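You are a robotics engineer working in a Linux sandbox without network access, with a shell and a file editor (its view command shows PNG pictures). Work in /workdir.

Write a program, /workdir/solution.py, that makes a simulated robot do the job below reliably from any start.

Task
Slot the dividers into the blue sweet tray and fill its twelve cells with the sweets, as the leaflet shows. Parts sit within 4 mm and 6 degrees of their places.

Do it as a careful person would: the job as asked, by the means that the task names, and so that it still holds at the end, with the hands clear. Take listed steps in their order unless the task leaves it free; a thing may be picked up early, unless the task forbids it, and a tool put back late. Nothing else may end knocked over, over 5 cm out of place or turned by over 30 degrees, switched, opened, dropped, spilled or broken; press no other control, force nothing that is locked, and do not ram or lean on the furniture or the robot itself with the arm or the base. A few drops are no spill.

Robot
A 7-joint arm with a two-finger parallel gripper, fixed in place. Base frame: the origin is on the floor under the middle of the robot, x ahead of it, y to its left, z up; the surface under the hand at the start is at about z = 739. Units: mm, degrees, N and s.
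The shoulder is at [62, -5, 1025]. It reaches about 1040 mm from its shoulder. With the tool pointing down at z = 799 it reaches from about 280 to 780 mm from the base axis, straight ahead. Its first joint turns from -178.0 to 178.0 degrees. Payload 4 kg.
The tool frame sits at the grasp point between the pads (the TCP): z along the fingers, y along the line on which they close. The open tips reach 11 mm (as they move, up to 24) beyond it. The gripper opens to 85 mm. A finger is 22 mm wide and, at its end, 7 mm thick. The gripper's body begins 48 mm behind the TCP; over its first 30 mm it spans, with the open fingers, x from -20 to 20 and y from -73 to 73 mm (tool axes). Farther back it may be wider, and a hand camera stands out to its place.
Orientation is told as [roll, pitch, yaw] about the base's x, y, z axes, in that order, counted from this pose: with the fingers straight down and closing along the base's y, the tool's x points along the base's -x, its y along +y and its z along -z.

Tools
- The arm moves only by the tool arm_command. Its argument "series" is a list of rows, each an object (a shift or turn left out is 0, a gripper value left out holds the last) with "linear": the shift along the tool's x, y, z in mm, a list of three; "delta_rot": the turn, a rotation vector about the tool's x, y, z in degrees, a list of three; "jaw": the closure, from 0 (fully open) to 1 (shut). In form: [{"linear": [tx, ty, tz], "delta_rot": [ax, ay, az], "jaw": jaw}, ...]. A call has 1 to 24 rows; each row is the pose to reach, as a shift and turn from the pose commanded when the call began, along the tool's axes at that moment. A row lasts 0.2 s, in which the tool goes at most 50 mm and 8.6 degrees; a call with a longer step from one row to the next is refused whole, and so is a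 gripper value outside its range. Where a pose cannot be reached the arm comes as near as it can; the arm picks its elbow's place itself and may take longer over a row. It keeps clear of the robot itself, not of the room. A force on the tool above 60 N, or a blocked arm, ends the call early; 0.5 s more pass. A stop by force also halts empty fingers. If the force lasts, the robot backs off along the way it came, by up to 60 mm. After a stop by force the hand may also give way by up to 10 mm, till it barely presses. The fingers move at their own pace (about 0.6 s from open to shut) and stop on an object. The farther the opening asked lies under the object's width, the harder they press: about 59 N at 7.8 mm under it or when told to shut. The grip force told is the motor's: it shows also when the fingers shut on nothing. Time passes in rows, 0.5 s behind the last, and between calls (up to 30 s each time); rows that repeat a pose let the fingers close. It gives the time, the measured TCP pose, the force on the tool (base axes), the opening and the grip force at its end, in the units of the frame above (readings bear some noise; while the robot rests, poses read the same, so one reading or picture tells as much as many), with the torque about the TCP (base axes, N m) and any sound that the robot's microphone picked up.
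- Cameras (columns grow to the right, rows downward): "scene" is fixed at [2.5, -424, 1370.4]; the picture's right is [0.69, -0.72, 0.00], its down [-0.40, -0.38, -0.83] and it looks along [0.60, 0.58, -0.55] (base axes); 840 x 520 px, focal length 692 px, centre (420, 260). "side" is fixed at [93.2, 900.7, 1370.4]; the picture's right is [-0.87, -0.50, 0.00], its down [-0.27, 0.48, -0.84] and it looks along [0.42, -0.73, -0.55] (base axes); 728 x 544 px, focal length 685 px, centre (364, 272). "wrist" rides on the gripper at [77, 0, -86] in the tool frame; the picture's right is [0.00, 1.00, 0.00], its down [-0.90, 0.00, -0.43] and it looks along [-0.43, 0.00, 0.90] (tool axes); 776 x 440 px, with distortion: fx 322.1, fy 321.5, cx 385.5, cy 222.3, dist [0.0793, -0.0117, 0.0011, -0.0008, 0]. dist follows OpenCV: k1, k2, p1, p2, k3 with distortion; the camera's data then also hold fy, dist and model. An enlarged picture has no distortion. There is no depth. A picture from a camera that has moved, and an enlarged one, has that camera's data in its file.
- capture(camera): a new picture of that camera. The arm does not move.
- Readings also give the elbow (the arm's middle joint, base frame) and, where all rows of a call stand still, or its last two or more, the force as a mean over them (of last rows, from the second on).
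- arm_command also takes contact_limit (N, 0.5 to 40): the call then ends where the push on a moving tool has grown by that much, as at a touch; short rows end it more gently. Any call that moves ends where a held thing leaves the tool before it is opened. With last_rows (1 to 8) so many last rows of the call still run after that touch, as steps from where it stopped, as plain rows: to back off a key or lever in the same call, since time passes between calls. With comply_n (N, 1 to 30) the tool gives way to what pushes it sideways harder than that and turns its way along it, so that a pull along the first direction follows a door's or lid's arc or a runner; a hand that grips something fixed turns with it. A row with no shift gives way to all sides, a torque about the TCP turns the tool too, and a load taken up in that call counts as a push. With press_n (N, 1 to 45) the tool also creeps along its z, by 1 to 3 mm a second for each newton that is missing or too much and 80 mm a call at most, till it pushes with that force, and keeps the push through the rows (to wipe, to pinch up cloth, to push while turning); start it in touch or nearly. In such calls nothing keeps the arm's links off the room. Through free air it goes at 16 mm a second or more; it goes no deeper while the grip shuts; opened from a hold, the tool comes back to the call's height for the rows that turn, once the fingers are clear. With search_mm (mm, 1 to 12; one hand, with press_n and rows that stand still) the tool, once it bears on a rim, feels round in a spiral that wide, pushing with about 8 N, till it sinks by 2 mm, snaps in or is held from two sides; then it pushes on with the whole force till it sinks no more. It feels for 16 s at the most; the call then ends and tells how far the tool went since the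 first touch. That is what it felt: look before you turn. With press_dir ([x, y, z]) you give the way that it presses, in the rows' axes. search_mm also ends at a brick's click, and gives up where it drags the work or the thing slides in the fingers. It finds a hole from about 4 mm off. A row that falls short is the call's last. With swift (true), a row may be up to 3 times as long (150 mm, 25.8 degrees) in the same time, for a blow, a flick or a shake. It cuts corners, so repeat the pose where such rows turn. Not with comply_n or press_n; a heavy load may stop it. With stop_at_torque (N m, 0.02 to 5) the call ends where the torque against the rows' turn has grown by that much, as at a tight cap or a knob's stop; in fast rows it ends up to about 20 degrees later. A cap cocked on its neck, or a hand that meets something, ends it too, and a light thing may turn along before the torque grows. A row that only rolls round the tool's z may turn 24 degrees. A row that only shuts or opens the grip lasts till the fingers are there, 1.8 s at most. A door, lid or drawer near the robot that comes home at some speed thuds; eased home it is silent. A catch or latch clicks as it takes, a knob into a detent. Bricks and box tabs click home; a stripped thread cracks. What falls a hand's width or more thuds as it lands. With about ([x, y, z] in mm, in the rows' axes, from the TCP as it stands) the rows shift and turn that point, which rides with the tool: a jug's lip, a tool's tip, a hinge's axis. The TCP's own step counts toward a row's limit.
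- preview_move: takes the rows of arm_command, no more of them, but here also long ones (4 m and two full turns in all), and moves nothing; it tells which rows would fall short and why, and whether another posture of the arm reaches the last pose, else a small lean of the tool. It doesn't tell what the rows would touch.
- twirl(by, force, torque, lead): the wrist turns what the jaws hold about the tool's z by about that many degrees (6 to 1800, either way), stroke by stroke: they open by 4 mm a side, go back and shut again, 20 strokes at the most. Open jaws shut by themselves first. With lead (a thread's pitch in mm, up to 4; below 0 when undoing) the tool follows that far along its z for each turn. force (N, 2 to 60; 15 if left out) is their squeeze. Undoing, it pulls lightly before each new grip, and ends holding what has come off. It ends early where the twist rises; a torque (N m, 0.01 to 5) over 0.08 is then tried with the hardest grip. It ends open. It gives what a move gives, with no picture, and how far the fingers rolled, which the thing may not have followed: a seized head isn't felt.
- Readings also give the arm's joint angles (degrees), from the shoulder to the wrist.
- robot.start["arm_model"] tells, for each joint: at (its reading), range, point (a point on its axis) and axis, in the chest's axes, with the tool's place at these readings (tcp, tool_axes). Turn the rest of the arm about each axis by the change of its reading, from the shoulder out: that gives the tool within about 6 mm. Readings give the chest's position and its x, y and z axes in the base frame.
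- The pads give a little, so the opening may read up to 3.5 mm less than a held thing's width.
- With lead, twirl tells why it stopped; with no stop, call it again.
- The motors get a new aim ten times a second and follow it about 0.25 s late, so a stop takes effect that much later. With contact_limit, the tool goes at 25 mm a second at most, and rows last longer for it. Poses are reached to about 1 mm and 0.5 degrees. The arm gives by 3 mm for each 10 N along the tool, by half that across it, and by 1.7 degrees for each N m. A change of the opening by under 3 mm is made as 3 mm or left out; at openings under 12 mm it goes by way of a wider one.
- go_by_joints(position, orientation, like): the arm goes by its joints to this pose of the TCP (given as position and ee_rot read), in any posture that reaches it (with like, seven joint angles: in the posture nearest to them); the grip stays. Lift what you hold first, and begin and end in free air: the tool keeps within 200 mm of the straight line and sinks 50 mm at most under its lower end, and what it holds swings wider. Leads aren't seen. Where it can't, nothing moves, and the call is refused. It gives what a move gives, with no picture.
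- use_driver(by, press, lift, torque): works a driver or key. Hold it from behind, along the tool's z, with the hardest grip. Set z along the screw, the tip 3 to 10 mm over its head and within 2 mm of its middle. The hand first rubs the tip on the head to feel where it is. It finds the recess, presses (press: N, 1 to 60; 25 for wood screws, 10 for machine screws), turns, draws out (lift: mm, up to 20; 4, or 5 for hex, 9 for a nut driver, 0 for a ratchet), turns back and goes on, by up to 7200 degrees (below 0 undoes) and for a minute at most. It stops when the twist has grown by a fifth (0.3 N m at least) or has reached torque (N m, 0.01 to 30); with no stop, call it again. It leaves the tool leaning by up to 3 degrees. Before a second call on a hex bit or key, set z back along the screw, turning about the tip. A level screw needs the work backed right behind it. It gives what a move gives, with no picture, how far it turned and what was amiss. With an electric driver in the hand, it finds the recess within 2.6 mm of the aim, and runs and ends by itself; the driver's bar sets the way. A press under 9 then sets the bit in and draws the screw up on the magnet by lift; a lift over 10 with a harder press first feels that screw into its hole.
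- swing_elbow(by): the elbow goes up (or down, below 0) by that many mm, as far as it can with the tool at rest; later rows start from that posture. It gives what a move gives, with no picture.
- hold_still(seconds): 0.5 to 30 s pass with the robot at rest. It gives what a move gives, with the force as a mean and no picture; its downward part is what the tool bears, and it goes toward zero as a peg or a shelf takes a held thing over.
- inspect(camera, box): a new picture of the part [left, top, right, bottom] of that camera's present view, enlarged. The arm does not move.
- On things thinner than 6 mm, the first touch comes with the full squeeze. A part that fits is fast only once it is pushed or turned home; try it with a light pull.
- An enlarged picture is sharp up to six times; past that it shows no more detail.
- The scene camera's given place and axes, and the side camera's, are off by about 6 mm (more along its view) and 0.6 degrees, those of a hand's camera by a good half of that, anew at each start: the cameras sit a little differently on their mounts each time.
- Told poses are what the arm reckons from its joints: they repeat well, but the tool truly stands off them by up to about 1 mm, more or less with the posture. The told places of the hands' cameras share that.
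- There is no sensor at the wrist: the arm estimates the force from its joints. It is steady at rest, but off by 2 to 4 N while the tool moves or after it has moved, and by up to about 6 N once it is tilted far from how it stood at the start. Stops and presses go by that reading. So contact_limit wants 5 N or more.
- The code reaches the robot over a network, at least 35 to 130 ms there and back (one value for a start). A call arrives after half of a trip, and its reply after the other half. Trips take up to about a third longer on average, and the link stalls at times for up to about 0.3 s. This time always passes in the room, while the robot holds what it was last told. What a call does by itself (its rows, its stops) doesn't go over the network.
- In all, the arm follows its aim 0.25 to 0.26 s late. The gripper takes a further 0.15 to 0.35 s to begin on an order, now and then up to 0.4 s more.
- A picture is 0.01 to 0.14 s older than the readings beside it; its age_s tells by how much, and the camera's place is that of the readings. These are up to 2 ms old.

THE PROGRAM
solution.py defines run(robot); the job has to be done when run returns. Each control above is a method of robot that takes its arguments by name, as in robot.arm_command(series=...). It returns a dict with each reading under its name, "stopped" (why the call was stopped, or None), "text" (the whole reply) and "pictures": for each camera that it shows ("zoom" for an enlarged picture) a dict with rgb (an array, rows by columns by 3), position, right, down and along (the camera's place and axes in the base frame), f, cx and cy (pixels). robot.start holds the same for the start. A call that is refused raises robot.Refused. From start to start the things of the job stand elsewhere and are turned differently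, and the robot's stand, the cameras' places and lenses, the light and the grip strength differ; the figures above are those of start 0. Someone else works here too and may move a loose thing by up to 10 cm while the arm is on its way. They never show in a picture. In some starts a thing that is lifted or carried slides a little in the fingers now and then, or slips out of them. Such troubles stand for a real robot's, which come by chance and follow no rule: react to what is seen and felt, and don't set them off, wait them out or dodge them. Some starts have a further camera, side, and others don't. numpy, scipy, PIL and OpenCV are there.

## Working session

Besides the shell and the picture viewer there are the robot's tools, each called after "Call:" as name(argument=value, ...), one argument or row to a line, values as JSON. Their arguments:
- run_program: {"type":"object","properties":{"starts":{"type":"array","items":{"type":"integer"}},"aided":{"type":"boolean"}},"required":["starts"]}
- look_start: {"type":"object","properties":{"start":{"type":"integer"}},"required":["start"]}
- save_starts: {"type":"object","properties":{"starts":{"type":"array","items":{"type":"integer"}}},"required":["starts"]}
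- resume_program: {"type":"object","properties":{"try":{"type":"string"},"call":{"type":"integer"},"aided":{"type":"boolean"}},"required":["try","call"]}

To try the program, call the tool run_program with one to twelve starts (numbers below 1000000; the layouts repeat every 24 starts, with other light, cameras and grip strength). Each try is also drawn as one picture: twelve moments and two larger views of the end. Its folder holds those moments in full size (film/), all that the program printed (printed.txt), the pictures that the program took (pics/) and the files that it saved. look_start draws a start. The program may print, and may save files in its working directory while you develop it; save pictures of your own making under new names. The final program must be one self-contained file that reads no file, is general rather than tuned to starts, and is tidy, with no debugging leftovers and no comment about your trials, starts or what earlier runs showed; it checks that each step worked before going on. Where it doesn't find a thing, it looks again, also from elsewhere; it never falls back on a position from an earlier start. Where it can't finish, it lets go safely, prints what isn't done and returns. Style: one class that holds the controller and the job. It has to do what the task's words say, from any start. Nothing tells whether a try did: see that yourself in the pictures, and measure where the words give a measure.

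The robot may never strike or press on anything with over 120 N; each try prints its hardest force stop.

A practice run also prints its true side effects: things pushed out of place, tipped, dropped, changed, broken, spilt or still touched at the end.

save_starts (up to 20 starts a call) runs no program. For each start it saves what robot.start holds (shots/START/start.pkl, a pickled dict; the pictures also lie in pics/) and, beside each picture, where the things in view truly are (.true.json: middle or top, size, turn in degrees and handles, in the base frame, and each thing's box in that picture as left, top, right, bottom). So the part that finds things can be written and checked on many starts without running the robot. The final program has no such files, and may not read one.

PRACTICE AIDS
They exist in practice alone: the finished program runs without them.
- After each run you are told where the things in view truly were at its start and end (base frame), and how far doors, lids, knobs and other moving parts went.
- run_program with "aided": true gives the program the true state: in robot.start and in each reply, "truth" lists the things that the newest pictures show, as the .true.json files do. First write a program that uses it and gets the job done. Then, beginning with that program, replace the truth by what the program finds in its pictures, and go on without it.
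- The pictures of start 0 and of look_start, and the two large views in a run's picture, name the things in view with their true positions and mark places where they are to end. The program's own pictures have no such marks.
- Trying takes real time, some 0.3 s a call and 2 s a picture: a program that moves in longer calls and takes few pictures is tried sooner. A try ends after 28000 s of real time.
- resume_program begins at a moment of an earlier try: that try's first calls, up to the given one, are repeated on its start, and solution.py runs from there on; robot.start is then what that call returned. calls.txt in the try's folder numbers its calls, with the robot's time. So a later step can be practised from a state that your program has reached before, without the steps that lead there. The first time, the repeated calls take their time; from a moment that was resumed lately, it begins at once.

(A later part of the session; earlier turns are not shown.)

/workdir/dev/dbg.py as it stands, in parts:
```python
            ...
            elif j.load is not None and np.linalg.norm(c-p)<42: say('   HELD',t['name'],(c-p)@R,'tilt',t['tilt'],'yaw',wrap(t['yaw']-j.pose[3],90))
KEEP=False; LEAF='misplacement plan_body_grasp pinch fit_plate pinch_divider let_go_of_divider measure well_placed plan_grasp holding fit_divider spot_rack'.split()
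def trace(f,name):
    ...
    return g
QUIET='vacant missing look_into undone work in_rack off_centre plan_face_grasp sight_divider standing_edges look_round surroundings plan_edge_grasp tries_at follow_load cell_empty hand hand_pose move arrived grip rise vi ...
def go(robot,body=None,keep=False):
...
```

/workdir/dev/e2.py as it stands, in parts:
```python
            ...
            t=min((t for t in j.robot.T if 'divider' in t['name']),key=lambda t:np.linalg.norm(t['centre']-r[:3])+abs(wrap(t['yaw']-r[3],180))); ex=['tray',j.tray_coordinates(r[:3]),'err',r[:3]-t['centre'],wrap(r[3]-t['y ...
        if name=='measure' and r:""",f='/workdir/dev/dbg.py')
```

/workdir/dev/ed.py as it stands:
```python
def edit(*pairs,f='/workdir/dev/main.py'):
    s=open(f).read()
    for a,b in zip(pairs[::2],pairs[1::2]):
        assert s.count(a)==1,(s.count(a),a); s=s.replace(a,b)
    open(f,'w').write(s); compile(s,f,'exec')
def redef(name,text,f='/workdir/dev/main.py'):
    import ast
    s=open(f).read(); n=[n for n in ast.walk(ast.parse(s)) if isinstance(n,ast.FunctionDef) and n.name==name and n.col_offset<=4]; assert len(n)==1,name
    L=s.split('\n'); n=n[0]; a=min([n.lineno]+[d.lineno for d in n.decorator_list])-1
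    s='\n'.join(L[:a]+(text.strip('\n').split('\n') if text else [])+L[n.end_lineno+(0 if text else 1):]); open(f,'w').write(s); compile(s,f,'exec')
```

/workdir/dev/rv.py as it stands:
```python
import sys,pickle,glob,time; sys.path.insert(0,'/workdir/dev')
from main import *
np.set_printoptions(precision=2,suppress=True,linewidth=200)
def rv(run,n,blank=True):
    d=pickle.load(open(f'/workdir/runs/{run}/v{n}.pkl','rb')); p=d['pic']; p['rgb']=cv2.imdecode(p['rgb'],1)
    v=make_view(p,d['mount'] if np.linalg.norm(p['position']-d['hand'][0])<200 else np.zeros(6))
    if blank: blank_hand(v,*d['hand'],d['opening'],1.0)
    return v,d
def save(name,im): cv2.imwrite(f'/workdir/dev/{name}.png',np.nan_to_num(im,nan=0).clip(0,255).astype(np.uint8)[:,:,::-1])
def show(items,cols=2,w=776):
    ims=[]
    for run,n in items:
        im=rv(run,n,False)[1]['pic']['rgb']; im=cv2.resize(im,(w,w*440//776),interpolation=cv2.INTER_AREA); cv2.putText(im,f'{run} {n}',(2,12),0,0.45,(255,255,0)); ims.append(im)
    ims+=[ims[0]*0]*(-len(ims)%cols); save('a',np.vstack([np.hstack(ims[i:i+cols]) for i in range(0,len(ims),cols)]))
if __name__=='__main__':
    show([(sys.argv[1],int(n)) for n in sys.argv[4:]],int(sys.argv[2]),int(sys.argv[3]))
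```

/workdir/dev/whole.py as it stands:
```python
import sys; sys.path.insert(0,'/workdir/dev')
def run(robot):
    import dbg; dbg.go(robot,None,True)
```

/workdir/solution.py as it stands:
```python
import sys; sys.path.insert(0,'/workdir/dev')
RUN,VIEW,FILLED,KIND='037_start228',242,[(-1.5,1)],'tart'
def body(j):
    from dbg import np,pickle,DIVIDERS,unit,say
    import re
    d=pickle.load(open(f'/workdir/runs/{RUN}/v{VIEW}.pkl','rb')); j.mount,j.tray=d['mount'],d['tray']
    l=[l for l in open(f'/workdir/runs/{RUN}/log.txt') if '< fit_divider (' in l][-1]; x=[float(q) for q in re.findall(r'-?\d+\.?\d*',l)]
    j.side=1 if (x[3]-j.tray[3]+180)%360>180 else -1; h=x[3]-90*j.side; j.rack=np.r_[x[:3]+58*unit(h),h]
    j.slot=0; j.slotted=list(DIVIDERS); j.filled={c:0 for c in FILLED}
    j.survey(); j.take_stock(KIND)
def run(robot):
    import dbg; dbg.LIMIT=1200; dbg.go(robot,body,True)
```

```bash
cd /workdir; dev/E 038; grep -n "check_cells (\|fit_body\|survey None\|retrieve" runs/038_start228/log.txt | cut -c1-200 | head -20; python dev/rv.py 038_start228 2 600 28 30 2>&1 | tail -1;  ls runs/038_start228/v*.pkl | xargs -n1 basename | sort -V | tr '\n' ' '
```

```text
start228 S empty@70 S B180c@116 up LEFT[set_down]@126 nobody@160
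28:< survey None 10 ((ball [-210  -69]) (ball [ 271 -240]) (drop [-211   21]) (drop [ 221 -137]) (tart [-281  154]) (tart [ 184 -244]) (square [-222 -242]) (square [-203 -139]) (square [ 341 -156]) (s
30: > check_cells (tart)
71: < check_cells ([716.3  13.6 751.7])
99: < survey None 10 ((ball [-210  -69]) (ball [ 271 -240]) (drop [ 220 -137]) (tart [-281  154]) (tart [ 184 -244]) (drop [-211   21]) (square [-222 -243]) (square [-202 -139]) (square [ 341 -156]) (
100: > retrieve_sweet tart ([716.3  13.6 751.7] [848.  108.5 763.2] [655.5 486.  763.2] [ 788.  -371.5  763.2] [663.  553.5 763.2])
110:   > fit_body (view view view) tart [716.3  13.6 751.7] ([594.6 319.2 748.2] [ 409.5 -157.8  748.2] [ 514.5 -109.6  748.2] [820.5 383.8 748.2] [408.3 -70.2 748.2] [685.5 317.2 748.2] [420.9 336.3 
111:   < fit_body (0.788 [723.    8.2 765.6] R180/-94 0.76 -3.05 0.00)
112:   > fit_body (view view view) tart [716.3  13.6 751.7] ([594.6 319.2 748.2] [ 409.5 -157.8  748.2] [ 514.5 -109.6  748.2] [820.5 383.8 748.2] [408.3 -70.2 748.2] [685.5 317.2 748.2] [420.9 336.3 
113:   < fit_body (0.79 [723.1   8.1 765.5] R180/-51 2.94 -1.09 0.00)
114:   > fit_body (view view view) tart [716.3  13.6 751.7] ([594.6 319.2 748.2] [ 409.5 -157.8  748.2] [ 514.5 -109.6  748.2] [820.5 383.8 748.2] [408.3 -70.2 748.2] [685.5 317.2 748.2] [420.9 336.3 
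115:   < fit_body (0.788 [722.9   8.1 766. ] R180/-92 0.74 3.05 -0.00)
140:   > fit_body (view view view) tart [ 601.  -151.8  748.2] ([594.6 319.2 748.2] [ 409.5 -157.8  748.2] [ 514.5 -109.6  748.2] [820.5 383.8 748.2] [408.3 -70.2 748.2] [685.5 317.2 748.2] [420.9 336
141:   < fit_body (-0.266 [ 615.4 -101.6  771.5] R115/-131 2.15 0.84 -1.29)
142:   > fit_body (view view view) tart [ 601.  -151.8  748.2] ([594.6 319.2 748.2] [ 409.5 -157.8  748.2] [ 514.5 -109.6  748.2] [820.5 383.8 748.2] [408.3 -70.2 748.2] [685.5 317.2 748.2] [420.9 336
143:   < fit_body (0.0258 [ 657.  -121.7  800.3] R110/163 -1.31 -1.46 0.57)
144:   > fit_body (view view view) tart [ 601.  -151.8  748.2] ([594.6 319.2 748.2] [ 409.5 -157.8  748.2] [ 514.5 -109.6  748.2] [820.5 383.8 748.2] [408.3 -70.2 748.2] [685.5 317.2 748.2] [420.9 336
145:   < fit_body (0.0988 [ 666.9 -119.8  771.9] R105/114 -1.87 0.02 0.59)
154:   > fit_body (view view view) tart [723.1   8.1 751.7] ([594.6 319.2 748.2] [ 409.5 -157.8  748.2] [ 514.5 -109.6  748.2] [820.5 383.8 748.2] [408.3 -70.2 748.2] [685.5 317.2 748.2] [420.9 336.3 
155:   < fit_body (-0.0225 [697.1  27.6 772.4] R79/-177 0.41 -1.33 -0.42)
156:   > fit_body (view view view) tart [723.1   8.1 751.7] ([594.6 319.2 748.2] [ 409.5 -157.8  748.2] [ 514.5 -109.6  748.2] [820.5 383.8 748.2] [408.3 -70.2 748.2] [685.5 317.2 748.2] [420.9 336.3 
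v2.pkl v4.pkl v6.pkl v8.pkl v10.pkl v12.pkl v14.pkl v16.pkl v18.pkl v20.pkl v22.pkl v24.pkl v26.pkl v28.pkl v30.pkl v32.pkl v34.pkl v36.pkl v38.pkl v40.pkl v42.pkl v44.pkl v46.pkl v48.pkl v50.pkl v52.pkl v54.pkl v56.pkl v58.pkl v60.pkl v67.pkl v70.pkl v72.pkl v74.pkl v76.pkl v78.pkl v80.pkl 
```

```bash
cd /workdir; sed -n 116,132p runs/038_start228/log.txt | cut -c1-170; python dev/rv.py 038_start228 2 600 67 78; python - <<'EOF'
import sys; sys.path.insert(0,'/workdir/dev')
from ed import *
edit("LEAF='misplacement","LEAF='fit_body misplacement",f='/workdir/dev/dbg.py'); edit("QUIET='vacant","QUIET='as_expected vacant",f='/workdir/dev/dbg.py')
EOF
```

```text
  < find_body ([723.1   8.1 765.5] R180/-51) at [96.8 67.6 17.3]
  < plan_body_grasp (17.7 ([715.3  17.1 792.1 -49.3  30.    0. ] 38.8 39.8))
  #61 arm 13 t 502.7 [715.8  17.  832.1] F [-0.9  0.3 -1.4] op 39.6 0 j [ 35  55  42  78 -11  38 -53] 
  #62 arm 12 t 505.7 [715.3  16.9 792.3] F [-1.3  0.8  0.3] op 39.6 0.5 j [ 34  59  40  80 -13  34 -54] 
   #63 arm 1 t 506.9 [714.9  17.1 792. ] F [-1.7  0.6 -0.3] op 34.5 1.2 j [ 34  59  40  80 -13  34 -54] 
   #64 hol 0 t 510.0 [715.   17.1 792.1] F [-1.9  0.7 -0.4] op 34.5 0.6 j [ 34  59  40  80 -13  34 -54] 
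  < pinch None
  > stand_up tart [723.1   8.1 765.5] R180/-51
   #65 arm 9 t 512.4 [715.4  17.2 849.6] F [-1.5  1.2 -3.2] op 34.5 0 j [ 35  54  42  78 -11  40 -53] 
   > set_down None -40 0 (-80 80) (480 620)
    #66 arm 15 t 516.1 [ 600.1 -171.6  834.3] F [-0.7 -3.3  2. ] op 34.1 0.1 j [-27  61  19  59 -48  90 -41] STOP stopped in row 15: the held thing left the to
     #67 capture wrist
     < measure None
    < holding False load None
    #68 arm 1 t 517.4 [ 599.9 -171.8  834.1] F [-0.9 -3.7  2.3] op 48.8 0 j [-27  61  19  59 -48  90 -41] 
   < set_down [ 601.  -151.8  748.2]
  < stand_up [ 601.  -151.8  748.2]
```

View /workdir/dev/a.png

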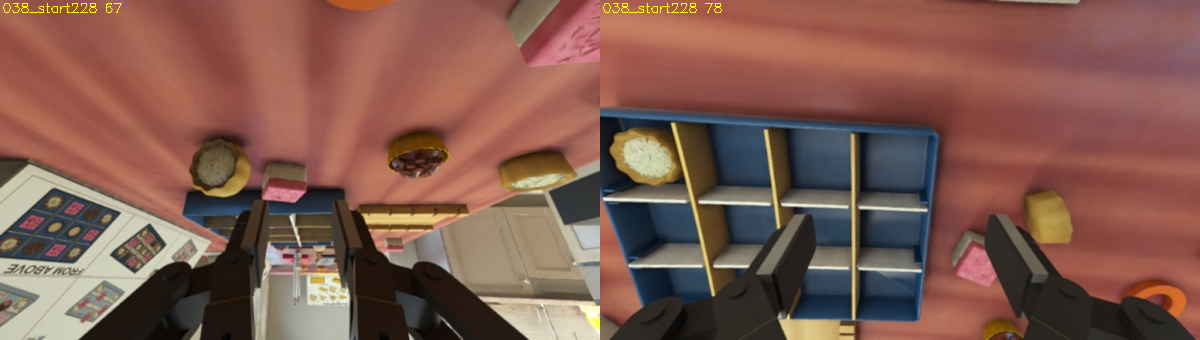

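```bash
cd /workdir; cp dev/whole.py solution.py
```

```text
(no output)
```

Call:
run_program(
  starts=[234,235,236,237,238,239,240,241,242,243,244,245],
  aided=true,
)

```text
start 234: the program ran to its end; ended at 568 s after 389 calls; force stops 0; side effects: none; picture: runs/039_start234/film.png
truly, at the start (base frame, mm): blue sweet tray middle [749.0, 83.0, 756.0], turned -94.0 degrees; long divider middle [594.0, 95.0, 760.0], turned -94.0 degrees; long divider middle [622.0, 93.0, 760.0], turned -94.0 degrees; short divider middle [507.0, 102.0, 760.0], turned -94.0 degrees; short divider middle [536.0, 99.0, 760.0], turned -94.0 degrees; short divider middle [565.0, 97.0, 760.0], turned -94.0 degrees; coconut tart middle [688.0, 343.0, 752.0], turned 5.0 degrees; coconut drop middle [866.0, 371.0, 755.0], turned 29.0 degrees; pink coconut square middle [704.0, 260.0, 755.0], turned -177.0 degrees; coconut tart middle [598.0, 301.0, 752.0], turned -98.0 degrees; pink coconut square middle [503.0, 298.0, 755.0], turned -34.0 degrees; tamarind ball middle [818.0, 305.0, 756.0], turned -86.0 degrees; tamarind ball middle [674.0, -203.0, 756.0], turned -23.0 degrees; pink coconut square middle [828.0, -154.0, 755.0], turned 167.0 degrees; coconut tart middle [566.0, -79.0, 752.0], turned -167.0 degrees; pink coconut square middle [735.0, -216.0, 755.0], turned 166.0 degrees
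truly, at the end (base frame, mm): blue sweet tray middle [753.0, 84.0, 756.0], turned -94.0 degrees; long divider middle [722.0, 87.0, 759.0], turned -94.0 degrees; long divider middle [783.0, 83.0, 759.0], turned -94.0 degrees; short divider middle [748.0, 24.0, 759.0], turned 176.0 degrees; short divider middle [752.0, 84.0, 760.0], turned 176.0 degrees; short divider middle [757.0, 145.0, 760.0], turned 176.0 degrees; coconut tart middle [821.0, 171.0, 756.0], turned 16.0 degrees; coconut drop middle [693.0, 119.0, 759.0], turned -47.0 degrees; pink coconut square middle [816.0, 110.0, 759.0], turned 86.0 degrees; coconut tart middle [698.0, 180.0, 756.0], turned -87.0 degrees; pink coconut square middle [761.0, 176.0, 759.0], turned -94.0 degrees; tamarind ball middle [755.0, 115.0, 760.0], turned -61.0 degrees; tamarind ball middle [751.0, 53.0, 760.0], turned -57.0 degrees; pink coconut square middle [747.0, -7.0, 759.0], turned 176.0 degrees; coconut tart middle [808.0, -11.0, 756.0], turned 158.0 degrees; pink coconut square middle [691.0, 58.0, 759.0], turned 176.0 degrees
The tray is filled.
real 613 cpu 23

start 235: the program ran to its end; ended at 565 s after 386 calls; force stops 0; side effects: none; picture: runs/039_start235/film.png
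truly, at the start (base frame, mm): blue sweet tray middle [430.0, 569.0, 749.0], turned 1.0 degrees; long divider middle [419.0, 387.0, 753.0], turned -5.0 degrees; long divider middle [422.0, 416.0, 753.0], turned -5.0 degrees; short divider middle [411.0, 300.0, 753.0], turned -5.0 degrees; short divider middle [413.0, 329.0, 753.0], turned -5.0 degrees; short divider middle [416.0, 358.0, 753.0], turned -5.0 degrees; coconut tart middle [132.0, 370.0, 745.0], turned 175.0 degrees; coconut drop middle [249.0, 296.0, 748.0], turned -176.0 degrees; pink coconut square middle [180.0, 688.0, 748.0], turned -27.0 degrees; coconut tart middle [223.0, 564.0, 745.0], turned 57.0 degrees; pink coconut square middle [214.0, 355.0, 748.0], turned -79.0 degrees; tamarind ball middle [257.0, 472.0, 749.0], turned -105.0 degrees; tamarind ball middle [590.0, 400.0, 749.0], turned -56.0 degrees; pink coconut square middle [653.0, 545.0, 748.0], turned 150.0 degrees; coconut tart middle [639.0, 625.0, 745.0], turned 56.0 degrees; pink coconut square middle [633.0, 476.0, 748.0], turned -51.0 degrees
truly, at the end (base frame, mm): blue sweet tray middle [432.0, 572.0, 749.0], turned 2.0 degrees; long divider middle [433.0, 541.0, 752.0], turned 1.0 degrees; long divider middle [432.0, 603.0, 752.0], turned 2.0 degrees; short divider middle [372.0, 571.0, 752.0], turned 91.0 degrees; short divider middle [433.0, 572.0, 752.0], turned 91.0 degrees; short divider middle [493.0, 574.0, 752.0], turned 91.0 degrees; coconut tart middle [343.0, 508.0, 749.0], turned 150.0 degrees; coconut drop middle [404.0, 511.0, 752.0], turned 176.0 degrees; pink coconut square middle [400.0, 633.0, 752.0], turned 2.0 degrees; coconut tart middle [340.0, 630.0, 749.0], turned 32.0 degrees; pink coconut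 square middle [341.0, 570.0, 752.0], turned -88.0 degrees; tamarind ball middle [402.0, 571.0, 753.0], turned -118.0 degrees; tamarind ball middle [463.0, 573.0, 753.0], turned -37.0 degrees; pink coconut square middle [524.0, 575.0, 752.0], turned -178.0 degrees; coconut tart middle [523.0, 635.0, 749.0], turned 61.0 degrees; pink coconut square middle [464.0, 512.0, 752.0], turned -89.0 degrees
The tray is filled.
real 617 cpu 23

start 236: the program ran to its end; ended at 571 s after 397 calls; force stops 0; side effects: none; picture: runs/039_start236/film.png
truly, at the start (base frame, mm): blue sweet tray middle [738.0, 155.0, 754.0], turned -102.0 degrees; long divider middle [563.0, 169.0, 758.0], turned -104.0 degrees; long divider middle [591.0, 161.0, 758.0], turned -104.0 degrees; short divider middle [479.0, 190.0, 758.0], turned -104.0 degrees; short divider middle [507.0, 183.0, 758.0], turned -104.0 degrees; short divider middle [535.0, 176.0, 758.0], turned -104.0 degrees; coconut tart middle [939.0, 294.0, 750.0], turned -44.0 degrees; coconut drop middle [625.0, 334.0, 753.0], turned -176.0 degrees; pink coconut square middle [533.0, 362.0, 752.0], turned 66.0 degrees; coconut tart middle [716.0, 373.0, 750.0], turned 169.0 degrees; pink coconut square middle [565.0, 463.0, 752.0], turned -32.0 degrees; tamarind ball middle [872.0, 347.0, 754.0], turned -39.0 degrees; tamarind ball middle [655.0, -3.0, 754.0], turned -172.0 degrees; pink coconut square middle [502.0, -42.0, 752.0], turned 43.0 degrees; coconut tart middle [767.0, -60.0, 750.0], turned -8.0 degrees; pink coconut square middle [700.0, -153.0, 752.0], turned -20.0 degrees
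truly, at the end (base frame, mm): blue sweet tray middle [744.0, 157.0, 754.0], turned -102.0 degrees; long divider middle [714.0, 164.0, 757.0], turned -102.0 degrees; long divider middle [774.0, 151.0, 757.0], turned -102.0 degrees; short divider middle [732.0, 98.0, 757.0], turned 168.0 degrees; short divider middle [744.0, 157.0, 757.0], turned 169.0 degrees; short divider middle [756.0, 217.0, 757.0], turned 168.0 degrees; coconut tart middle [821.0, 235.0, 754.0], turned -25.0 degrees; coconut drop middle [691.0, 201.0, 757.0], turned -172.0 degrees; pink coconut square middle [810.0, 175.0, 756.0], turned -12.0 degrees; coconut tart middle [702.0, 259.0, 754.0], turned 172.0 degrees; pink coconut square middle [762.0, 247.0, 756.0], turned -102.0 degrees; tamarind ball middle [750.0, 187.0, 758.0], turned -126.0 degrees; tamarind ball middle [737.0, 129.0, 758.0], turned -170.0 degrees; pink coconut square middle [678.0, 140.0, 756.0], turned 78.0 degrees; coconut tart middle [785.0, 55.0, 754.0], turned 25.0 degrees; pink coconut square middle [725.0, 68.0, 756.0], turned -12.0 degrees
The tray is filled.
real 625 cpu 23

start 237: the program ran to its end; ended at 627 s after 431 calls; force stops 0; side effects: none; picture: runs/039_start237/film.png
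truly, at the start (base frame, mm): blue sweet tray middle [614.0, 164.0, 760.0], turned -90.0 degrees; long divider middle [446.0, 133.0, 764.0], turned -83.0 degrees; long divider middle [474.0, 136.0, 764.0], turned -83.0 degrees; short divider middle [359.0, 122.0, 764.0], turned -83.0 degrees; short divider middle [388.0, 125.0, 764.0], turned -83.0 degrees; short divider middle [417.0, 129.0, 764.0], turned -83.0 degrees; coconut tart middle [381.0, 411.0, 756.0], turned -155.0 degrees; coconut drop middle [519.0, 408.0, 759.0], turned 108.0 degrees; pink coconut square middle [466.0, 324.0, 759.0], turned 57.0 degrees; coconut tart middle [774.0, 389.0, 756.0], turned -95.0 degrees; pink coconut square middle [389.0, 341.0, 759.0], turned 111.0 degrees; tamarind ball middle [670.0, 429.0, 760.0], turned -36.0 degrees; tamarind ball middle [423.0, -124.0, 760.0], turned 22.0 degrees; pink coconut square middle [404.0, -45.0, 759.0], turned -89.0 degrees; coconut tart middle [331.0, -130.0, 756.0], turned 44.0 degrees; pink coconut square middle [658.0, -96.0, 759.0], turned 118.0 degrees
truly, at the end (base frame, mm): blue sweet tray middle [617.0, 165.0, 760.0], turned -90.0 degrees; long divider middle [586.0, 165.0, 763.0], turned -90.0 degrees; long divider middle [648.0, 165.0, 763.0], turned -90.0 degrees; short divider middle [618.0, 104.0, 763.0], turned -180.0 degrees; short divider middle [617.0, 165.0, 763.0], turned -180.0 degrees; short divider middle [617.0, 226.0, 763.0], turned -179.0 degrees; coconut tart middle [556.0, 255.0, 760.0], turned -153.0 degrees; coconut drop middle [556.0, 195.0, 763.0], turned 105.0 degrees; pink coconut square middle [677.0, 196.0, 763.0], turned 0.0 degrees; coconut tart middle [677.0, 256.0, 760.0], turned -80.0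 degrees; pink coconut square middle [616.0, 256.0, 763.0], turned 91.0 degrees; tamarind ball middle [617.0, 195.0, 764.0], turned -21.0 degrees; tamarind ball middle [617.0, 134.0, 764.0], turned -8.0 degrees; pink coconut square middle [557.0, 134.0, 763.0], turned -90.0 degrees; coconut tart middle [557.0, 73.0, 760.0], turned 14.0 degrees; pink coconut square middle [618.0, 72.0, 763.0], turned 91.0 degrees
The tray is filled.
real 683 cpu 32

start 238: the program ran to its end; ended at 582 s after 398 calls; force stops 0; side effects: none; picture: runs/039_start238/film.png
truly, at the start (base frame, mm): blue sweet tray middle [602.0, 311.0, 758.0], turned -43.0 degrees; long divider middle [451.0, 223.0, 762.0], turned -34.0 degrees; long divider middle [468.0, 247.0, 762.0], turned -34.0 degrees; short divider middle [403.0, 151.0, 762.0], turned -34.0 degrees; short divider middle [419.0, 175.0, 762.0], turned -34.0 degrees; short divider middle [435.0, 199.0, 762.0], turned -34.0 degrees; coconut tart middle [261.0, 290.0, 754.0], turned 125.0 degrees; coconut drop middle [303.0, 349.0, 757.0], turned -125.0 degrees; pink coconut square middle [549.0, 609.0, 756.0], turned 154.0 degrees; coconut tart middle [400.0, 514.0, 754.0], turned -117.0 degrees; pink coconut square middle [482.0, 544.0, 756.0], turned -88.0 degrees; tamarind ball middle [430.0, 436.0, 758.0], turned -149.0 degrees; tamarind ball middle [747.0, 100.0, 758.0], turned -41.0 degrees; pink coconut square middle [822.0, 212.0, 756.0], turned -93.0 degrees; coconut tart middle [656.0, 10.0, 754.0], turned 48.0 degrees; pink coconut square middle [659.0, 129.0, 756.0], turned 25.0 degrees
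truly, at the end (base frame, mm): blue sweet tray middle [601.0, 309.0, 758.0], turned -43.0 degrees; long divider middle [581.0, 286.0, 761.0], turned -43.0 degrees; long divider middle [622.0, 331.0, 761.0], turned -43.0 degrees; short divider middle [556.0, 350.0, 761.0], turned 48.0 degrees; short divider middle [601.0, 309.0, 761.0], turned 48.0 degrees; short divider middle [646.0, 268.0, 761.0], turned 47.0 degrees; coconut tart middle [493.0, 326.0, 758.0], turned 158.0 degrees; coconut drop middle [538.0, 284.0, 761.0], turned 177.0 degrees; pink coconut square middle [534.0, 372.0, 760.0], turned 137.0 degrees; coconut tart middle [575.0, 416.0, 758.0], turned -84.0 degrees; pink coconut square middle [620.0, 375.0, 760.0], turned -133.0 degrees; tamarind ball middle [580.0, 330.0, 762.0], turned 169.0 degrees; tamarind ball middle [624.0, 288.0, 762.0], turned -53.0 degrees; pink coconut square middle [583.0, 243.0, 760.0], turned -42.0 degrees; coconut tart middle [627.0, 202.0, 758.0], turned 50.0 degrees; pink coconut square middle [669.0, 247.0, 760.0], turned 48.0 degrees
The tray is filled.
real 619 cpu 23

start 239: the program ran to its end; ended at 1267 s after 774 calls; force stops 0; side effects: none; picture: runs/039_start239/film.png
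truly, at the start (base frame, mm): blue sweet tray middle [686.0, 30.0, 751.0], turned -103.0 degrees; long divider middle [520.0, 61.0, 755.0], turned -101.0 degrees; long divider middle [549.0, 55.0, 755.0], turned -101.0 degrees; short divider middle [435.0, 77.0, 755.0], turned -101.0 degrees; short divider middle [463.0, 71.0, 755.0], turned -101.0 degrees; short divider middle [492.0, 66.0, 755.0], turned -101.0 degrees; coconut tart middle [623.0, 339.0, 747.0], turned -25.0 degrees; coconut drop middle [719.0, 209.0, 750.0], turned 90.0 degrees; pink coconut square middle [712.0, 292.0, 750.0], turned -164.0 degrees; coconut tart middle [556.0, 246.0, 747.0], turned -87.0 degrees; pink coconut square middle [918.0, 281.0, 750.0], turned 25.0 degrees; tamarind ball middle [638.0, 222.0, 751.0], turned 25.0 degrees; tamarind ball middle [660.0, -277.0, 751.0], turned -81.0 degrees; pink coconut square middle [689.0, -179.0, 750.0], turned -158.0 degrees; coconut tart middle [420.0, -95.0, 747.0], turned -2.0 degrees; pink coconut square middle [378.0, -183.0, 750.0], turned 23.0 degrees
truly, at the end (base frame, mm): blue sweet tray middle [686.0, 31.0, 751.0], turned -103.0 degrees; long divider middle [656.0, 38.0, 754.0], turned -103.0 degrees; long divider middle [716.0, 24.0, 754.0], turned -103.0 degrees; short divider middle [673.0, -28.0, 754.0], turned 166.0 degrees; short divider middle [686.0, 31.0, 754.0], turned 167.0 degrees; short divider middle [699.0, 91.0, 754.0], turned 167.0 degrees; coconut tart middle [646.0, 134.0, 751.0], turned -23.0 degrees; coconut drop middle [634.0, 75.0, 754.0], turned 138.0 degrees; pink coconut square middle [706.0, 121.0, 754.0], turned -102.0 degrees; coconut tart middle [766.0, 106.0, 751.0], turned -24.0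 degrees; pink coconut square middle [620.0, 14.0, 754.0], turned 77.0 degrees; tamarind ball middle [693.0, 61.0, 755.0], turned 58.0 degrees; tamarind ball middle [679.0, 1.0, 755.0], turned -18.0 degrees; pink coconut square middle [752.0, 48.0, 754.0], turned 168.0 degrees; coconut tart middle [606.0, -45.0, 751.0], turned 39.0 degrees; pink coconut square middle [667.0, -59.0, 754.0], turned 78.0 degrees
The tray is filled.
real 1287 cpu 104

start 240: the program ran to its end; ended at 648 s after 429 calls; force stops 0; side effects: none; picture: runs/039_start240/film.png
truly, at the start (base frame, mm): blue sweet tray middle [654.0, 211.0, 754.0], turned -83.0 degrees; long divider middle [479.0, 218.0, 758.0], turned -93.0 degrees; long divider middle [508.0, 216.0, 758.0], turned -93.0 degrees; short divider middle [392.0, 223.0, 758.0], turned -93.0 degrees; short divider middle [421.0, 221.0, 758.0], turned -93.0 degrees; short divider middle [450.0, 220.0, 758.0], turned -93.0 degrees; coconut tart middle [432.0, 479.0, 750.0], turned -123.0 degrees; coconut drop middle [719.0, 446.0, 753.0], turned -111.0 degrees; pink coconut square middle [506.0, 498.0, 753.0], turned 100.0 degrees; coconut tart middle [412.0, 381.0, 750.0], turned 124.0 degrees; pink coconut square middle [541.0, 409.0, 753.0], turned 34.0 degrees; tamarind ball middle [643.0, 406.0, 754.0], turned -31.0 degrees; tamarind ball middle [784.0, -73.0, 754.0], turned 123.0 degrees; pink coconut square middle [405.0, 69.0, 753.0], turned 32.0 degrees; coconut tart middle [403.0, -67.0, 750.0], turned 72.0 degrees; pink coconut square middle [523.0, -81.0, 753.0], turned -7.0 degrees
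truly, at the end (base frame, mm): blue sweet tray middle [657.0, 214.0, 754.0], turned -83.0 degrees; long divider middle [626.0, 211.0, 757.0], turned -83.0 degrees; long divider middle [687.0, 218.0, 757.0], turned -83.0 degrees; short divider middle [664.0, 154.0, 757.0], turned -173.0 degrees; short divider middle [657.0, 214.0, 757.0], turned -173.0 degrees; short divider middle [649.0, 276.0, 757.0], turned -173.0 degrees; coconut tart middle [585.0, 298.0, 754.0], turned -112.0 degrees; coconut drop middle [721.0, 191.0, 757.0], turned -89.0 degrees; pink coconut square middle [646.0, 306.0, 757.0], turned 97.0 degrees; coconut tart middle [706.0, 313.0, 754.0], turned 125.0 degrees; pink coconut square middle [713.0, 252.0, 757.0], turned 7.0 degrees; tamarind ball middle [654.0, 245.0, 758.0], turned -7.0 degrees; tamarind ball middle [662.0, 185.0, 758.0], turned -178.0 degrees; pink coconut square middle [600.0, 177.0, 757.0], turned 7.0 degrees; coconut tart middle [607.0, 117.0, 754.0], turned 48.0 degrees; pink coconut square middle [668.0, 124.0, 757.0], turned 7.0 degrees
The tray is filled.
real 706 cpu 33

start 241: the program ran to its end; ended at 571 s after 391 calls; force stops 0; side effects: none; picture: runs/039_start241/film.png
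truly, at the start (base frame, mm): blue sweet tray middle [708.0, 205.0, 751.0], turned -95.0 degrees; long divider middle [550.0, 219.0, 755.0], turned -100.0 degrees; long divider middle [579.0, 214.0, 755.0], turned -100.0 degrees; short divider middle [464.0, 233.0, 755.0], turned -100.0 degrees; short divider middle [493.0, 228.0, 755.0], turned -100.0 degrees; short divider middle [521.0, 223.0, 755.0], turned -100.0 degrees; coconut tart middle [488.0, 443.0, 747.0], turned -32.0 degrees; coconut drop middle [749.0, 394.0, 750.0], turned 152.0 degrees; pink coconut square middle [617.0, 393.0, 749.0], turned 111.0 degrees; coconut tart middle [787.0, 484.0, 747.0], turned -139.0 degrees; pink coconut square middle [541.0, 516.0, 749.0], turned -114.0 degrees; tamarind ball middle [619.0, 488.0, 751.0], turned -167.0 degrees; tamarind ball middle [612.0, 33.0, 751.0], turned 62.0 degrees; pink coconut square middle [699.0, 8.0, 749.0], turned -70.0 degrees; coconut tart middle [502.0, -56.0, 747.0], turned 1.0 degrees; pink coconut square middle [782.0, -66.0, 749.0], turned 144.0 degrees
truly, at the end (base frame, mm): blue sweet tray middle [712.0, 206.0, 751.0], turned -95.0 degrees; long divider middle [682.0, 209.0, 754.0], turned -95.0 degrees; long divider middle [742.0, 204.0, 754.0], turned -95.0 degrees; short divider middle [707.0, 146.0, 754.0], turned 175.0 degrees; short divider middle [712.0, 206.0, 754.0], turned 175.0 degrees; short divider middle [717.0, 267.0, 754.0], turned 175.0 degrees; coconut tart middle [659.0, 303.0, 751.0], turned -34.0 degrees; coconut drop middle [771.0, 169.0, 754.0], turned 165.0 degrees; pink coconut square middle [775.0, 232.0, 753.0], turned -5.0 degrees; coconut tart middle [782.0, 290.0, 751.0], turned -124.0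 degrees; pink coconut square middle [721.0, 297.0, 753.0], turned -95.0 degrees; tamarind ball middle [711.0, 175.0, 755.0], turned -170.0 degrees; tamarind ball middle [715.0, 236.0, 755.0], turned 101.0 degrees; pink coconut square middle [704.0, 114.0, 753.0], turned -95.0 degrees; coconut tart middle [644.0, 120.0, 751.0], turned 41.0 degrees; pink coconut square middle [649.0, 181.0, 753.0], turned 175.0 degrees
The tray is filled.
real 631 cpu 22

start 242: the program ran to its end; ended at 799 s after 527 calls; force stops 0; side effects: none; picture: runs/039_start242/film.png
truly, at the start (base frame, mm): blue sweet tray middle [730.0, 40.0, 757.0], turned -94.0 degrees; long divider middle [556.0, 74.0, 761.0], turned -93.0 degrees; long divider middle [585.0, 72.0, 761.0], turned -93.0 degrees; short divider middle [469.0, 79.0, 761.0], turned -93.0 degrees; short divider middle [498.0, 77.0, 761.0], turned -93.0 degrees; short divider middle [527.0, 76.0, 761.0], turned -93.0 degrees; coconut tart middle [670.0, 232.0, 753.0], turned 164.0 degrees; coconut drop middle [479.0, 246.0, 756.0], turned 102.0 degrees; pink coconut square middle [514.0, 318.0, 756.0], turned 160.0 degrees; coconut tart middle [861.0, 282.0, 753.0], turned -60.0 degrees; pink coconut square middle [775.0, 220.0, 756.0], turned 30.0 degrees; tamarind ball middle [599.0, 276.0, 757.0], turned 14.0 degrees; tamarind ball middle [456.0, -241.0, 757.0], turned 10.0 degrees; pink coconut square middle [596.0, -133.0, 756.0], turned -144.0 degrees; coconut tart middle [763.0, -219.0, 753.0], turned 0.0 degrees; pink coconut square middle [680.0, -195.0, 756.0], turned -130.0 degrees
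truly, at the end (base frame, mm): blue sweet tray middle [736.0, 44.0, 757.0], turned -95.0 degrees; long divider middle [705.0, 46.0, 760.0], turned -95.0 degrees; long divider middle [766.0, 41.0, 760.0], turned -94.0 degrees; short divider middle [731.0, -17.0, 760.0], turned 174.0 degrees; short divider middle [736.0, 44.0, 760.0], turned 175.0 degrees; short divider middle [741.0, 104.0, 760.0], turned 174.0 degrees; coconut tart middle [682.0, 140.0, 757.0], turned -170.0 degrees; coconut drop middle [678.0, 78.0, 760.0], turned 115.0 degrees; pink coconut square middle [742.0, 135.0, 760.0], turned 86.0 degrees; coconut tart middle [804.0, 130.0, 757.0], turned -34.0 degrees; pink coconut square middle [800.0, 69.0, 760.0], turned -4.0 degrees; tamarind ball middle [738.0, 73.0, 761.0], turned 24.0 degrees; tamarind ball middle [733.0, 13.0, 761.0], turned -9.0 degrees; pink coconut square middle [672.0, 18.0, 760.0], turned -94.0 degrees; coconut tart middle [789.0, -52.0, 757.0], turned -34.0 degrees; pink coconut square middle [729.0, -47.0, 760.0], turned -94.0 degrees
The tray is filled.
real 890 cpu 55

start 243: the program ran to its end; ended at 575 s after 386 calls; force stops 0; side effects: none; picture: runs/039_start243/film.png
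truly, at the start (base frame, mm): blue sweet tray middle [720.0, 56.0, 764.0], turned -103.0 degrees; long divider middle [561.0, 98.0, 768.0], turned -98.0 degrees; long divider middle [590.0, 94.0, 768.0], turned -98.0 degrees; short divider middle [475.0, 110.0, 768.0], turned -98.0 degrees; short divider middle [504.0, 106.0, 768.0], turned -98.0 degrees; short divider middle [532.0, 102.0, 768.0], turned -98.0 degrees; coconut tart middle [637.0, 249.0, 760.0], turned -9.0 degrees; coconut drop middle [893.0, 319.0, 763.0], turned -33.0 degrees; pink coconut square middle [511.0, 232.0, 762.0], turned -11.0 degrees; coconut tart middle [546.0, 328.0, 760.0], turned 169.0 degrees; pink coconut square middle [552.0, 393.0, 762.0], turned -3.0 degrees; tamarind ball middle [750.0, 306.0, 764.0], turned 163.0 degrees; tamarind ball middle [784.0, -138.0, 764.0], turned 104.0 degrees; pink coconut square middle [676.0, -255.0, 762.0], turned 128.0 degrees; coconut tart middle [529.0, -109.0, 760.0], turned 90.0 degrees; pink coconut square middle [516.0, -217.0, 762.0], turned -70.0 degrees
truly, at the end (base frame, mm): blue sweet tray middle [721.0, 56.0, 764.0], turned -103.0 degrees; long divider middle [691.0, 64.0, 767.0], turned -103.0 degrees; long divider middle [751.0, 50.0, 767.0], turned -103.0 degrees; short divider middle [707.0, -3.0, 767.0], turned 167.0 degrees; short divider middle [721.0, 57.0, 767.0], turned 167.0 degrees; short divider middle [735.0, 116.0, 767.0], turned 167.0 degrees; coconut tart middle [801.0, 131.0, 764.0], turned -21.0 degrees; coconut drop middle [671.0, 100.0, 767.0], turned -110.0 degrees; pink coconut square middle [788.0, 72.0, 766.0], turned -14.0 degrees; coconut tart middle [682.0, 160.0, 764.0], turned 157.0 degrees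; pink coconut square middle [743.0, 145.0, 766.0], turned -14.0 degrees; tamarind ball middle [728.0, 87.0, 768.0], turned 162.0 degrees; tamarind ball middle [714.0, 28.0, 768.0], turned 133.0 degrees; pink coconut square middle [700.0, -33.0, 766.0], turned 167.0 degrees; coconut tart middle [640.0, -18.0, 764.0], turned 136.0 degrees; pink coconut square middle [655.0, 40.0, 766.0], turned -13.0 degrees
The tray is filled.
real 621 cpu 21

start 244: the program ran to its end; ended at 591 s after 384 calls; force stops 0; side effects: none; picture: runs/039_start244/film.png
truly, at the start (base frame, mm): blue sweet tray middle [654.0, 291.0, 749.0], turned -62.0 degrees; long divider middle [500.0, 222.0, 753.0], turned -56.0 degrees; long divider middle [524.0, 238.0, 753.0], turned -56.0 degrees; short divider middle [427.0, 173.0, 753.0], turned -56.0 degrees; short divider middle [452.0, 190.0, 753.0], turned -56.0 degrees; short divider middle [476.0, 206.0, 753.0], turned -56.0 degrees; coconut tart middle [383.0, 497.0, 745.0], turned -155.0 degrees; coconut drop middle [559.0, 559.0, 748.0], turned 78.0 degrees; pink coconut square middle [579.0, 458.0, 748.0], turned -64.0 degrees; coconut tart middle [453.0, 539.0, 745.0], turned -12.0 degrees; pink coconut square middle [360.0, 366.0, 748.0], turned -93.0 degrees; tamarind ball middle [410.0, 422.0, 749.0], turned 114.0 degrees; tamarind ball middle [504.0, 64.0, 749.0], turned -79.0 degrees; pink coconut square middle [785.0, 113.0, 748.0], turned -154.0 degrees; coconut tart middle [861.0, 255.0, 745.0], turned 66.0 degrees; pink coconut square middle [669.0, 7.0, 748.0], turned 104.0 degrees
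truly, at the end (base frame, mm): blue sweet tray middle [655.0, 292.0, 749.0], turned -62.0 degrees; long divider middle [628.0, 277.0, 752.0], turned -63.0 degrees; long divider middle [682.0, 306.0, 752.0], turned -63.0 degrees; short divider middle [627.0, 346.0, 752.0], turned 28.0 degrees; short divider middle [655.0, 291.0, 752.0], turned 28.0 degrees; short divider middle [683.0, 237.0, 752.0], turned 28.0 degrees; coconut tart middle [643.0, 183.0, 749.0], turned -143.0 degrees; coconut drop middle [586.0, 291.0, 752.0], turned 104.0 degrees; pink coconut square middle [695.0, 347.0, 752.0], turned -63.0 degrees; coconut tart middle [558.0, 344.0, 749.0], turned -2.0 degrees; pink coconut square middle [613.0, 373.0, 752.0], turned -153.0 degrees; tamarind ball middle [643.0, 319.0, 753.0], turned 145.0 degrees; tamarind ball middle [670.0, 265.0, 753.0], turned -113.0 degrees; pink coconut square middle [698.0, 211.0, 752.0], turned -152.0 degrees; coconut tart middle [667.0, 401.0, 749.0], turned 109.0 degrees; pink coconut square middle [615.0, 236.0, 752.0], turned 118.0 degrees
The tray is filled.
real 635 cpu 24

start 245: the program ran to its end; ended at 580 s after 397 calls; force stops 0; side effects: none; picture: runs/039_start245/film.png
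truly, at the start (base frame, mm): blue sweet tray middle [668.0, 124.0, 753.0], turned -86.0 degrees; long divider middle [493.0, 101.0, 757.0], turned -84.0 degrees; long divider middle [522.0, 104.0, 757.0], turned -84.0 degrees; short divider middle [407.0, 93.0, 757.0], turned -84.0 degrees; short divider middle [436.0, 96.0, 757.0], turned -84.0 degrees; short divider middle [464.0, 98.0, 757.0], turned -84.0 degrees; coconut tart middle [544.0, 377.0, 749.0], turned -132.0 degrees; coconut drop middle [467.0, 261.0, 752.0], turned -82.0 degrees; pink coconut square middle [395.0, 296.0, 752.0], turned -35.0 degrees; coconut tart middle [710.0, 321.0, 749.0], turned -143.0 degrees; pink coconut square middle [474.0, 420.0, 752.0], turned 112.0 degrees; tamarind ball middle [708.0, 445.0, 753.0], turned -117.0 degrees; tamarind ball middle [452.0, -180.0, 753.0], turned -84.0 degrees; pink coconut square middle [723.0, -151.0, 752.0], turned 136.0 degrees; coconut tart middle [485.0, -98.0, 749.0], turned -117.0 degrees; pink coconut square middle [753.0, -64.0, 752.0], turned -105.0 degrees
truly, at the end (base frame, mm): blue sweet tray middle [670.0, 124.0, 753.0], turned -86.0 degrees; long divider middle [639.0, 123.0, 756.0], turned -86.0 degrees; long divider middle [700.0, 127.0, 756.0], turned -86.0 degrees; short divider middle [675.0, 64.0, 756.0], turned -176.0 degrees; short divider middle [670.0, 125.0, 756.0], turned -176.0 degrees; short divider middle [665.0, 186.0, 756.0], turned -176.0 degrees; coconut tart middle [601.0, 211.0, 753.0], turned -127.0 degrees; coconut drop middle [607.0, 151.0, 756.0], turned -62.0 degrees; pink coconut square middle [664.0, 215.0, 756.0], turned -86.0 degrees; coconut tart middle [724.0, 221.0, 753.0], turned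 -123.0 degrees; pink coconut square middle [612.0, 90.0, 756.0], turned 95.0 degrees; tamarind ball middle [666.0, 155.0, 757.0], turned -98.0 degrees; tamarind ball middle [672.0, 94.0, 757.0], turned -94.0 degrees; pink coconut square middle [677.0, 34.0, 756.0], turned -176.0 degrees; coconut tart middle [616.0, 29.0, 753.0], turned -142.0 degrees; pink coconut square middle [728.0, 160.0, 756.0], turned -86.0 degrees
The tray is filled.
real 613 cpu 24
```

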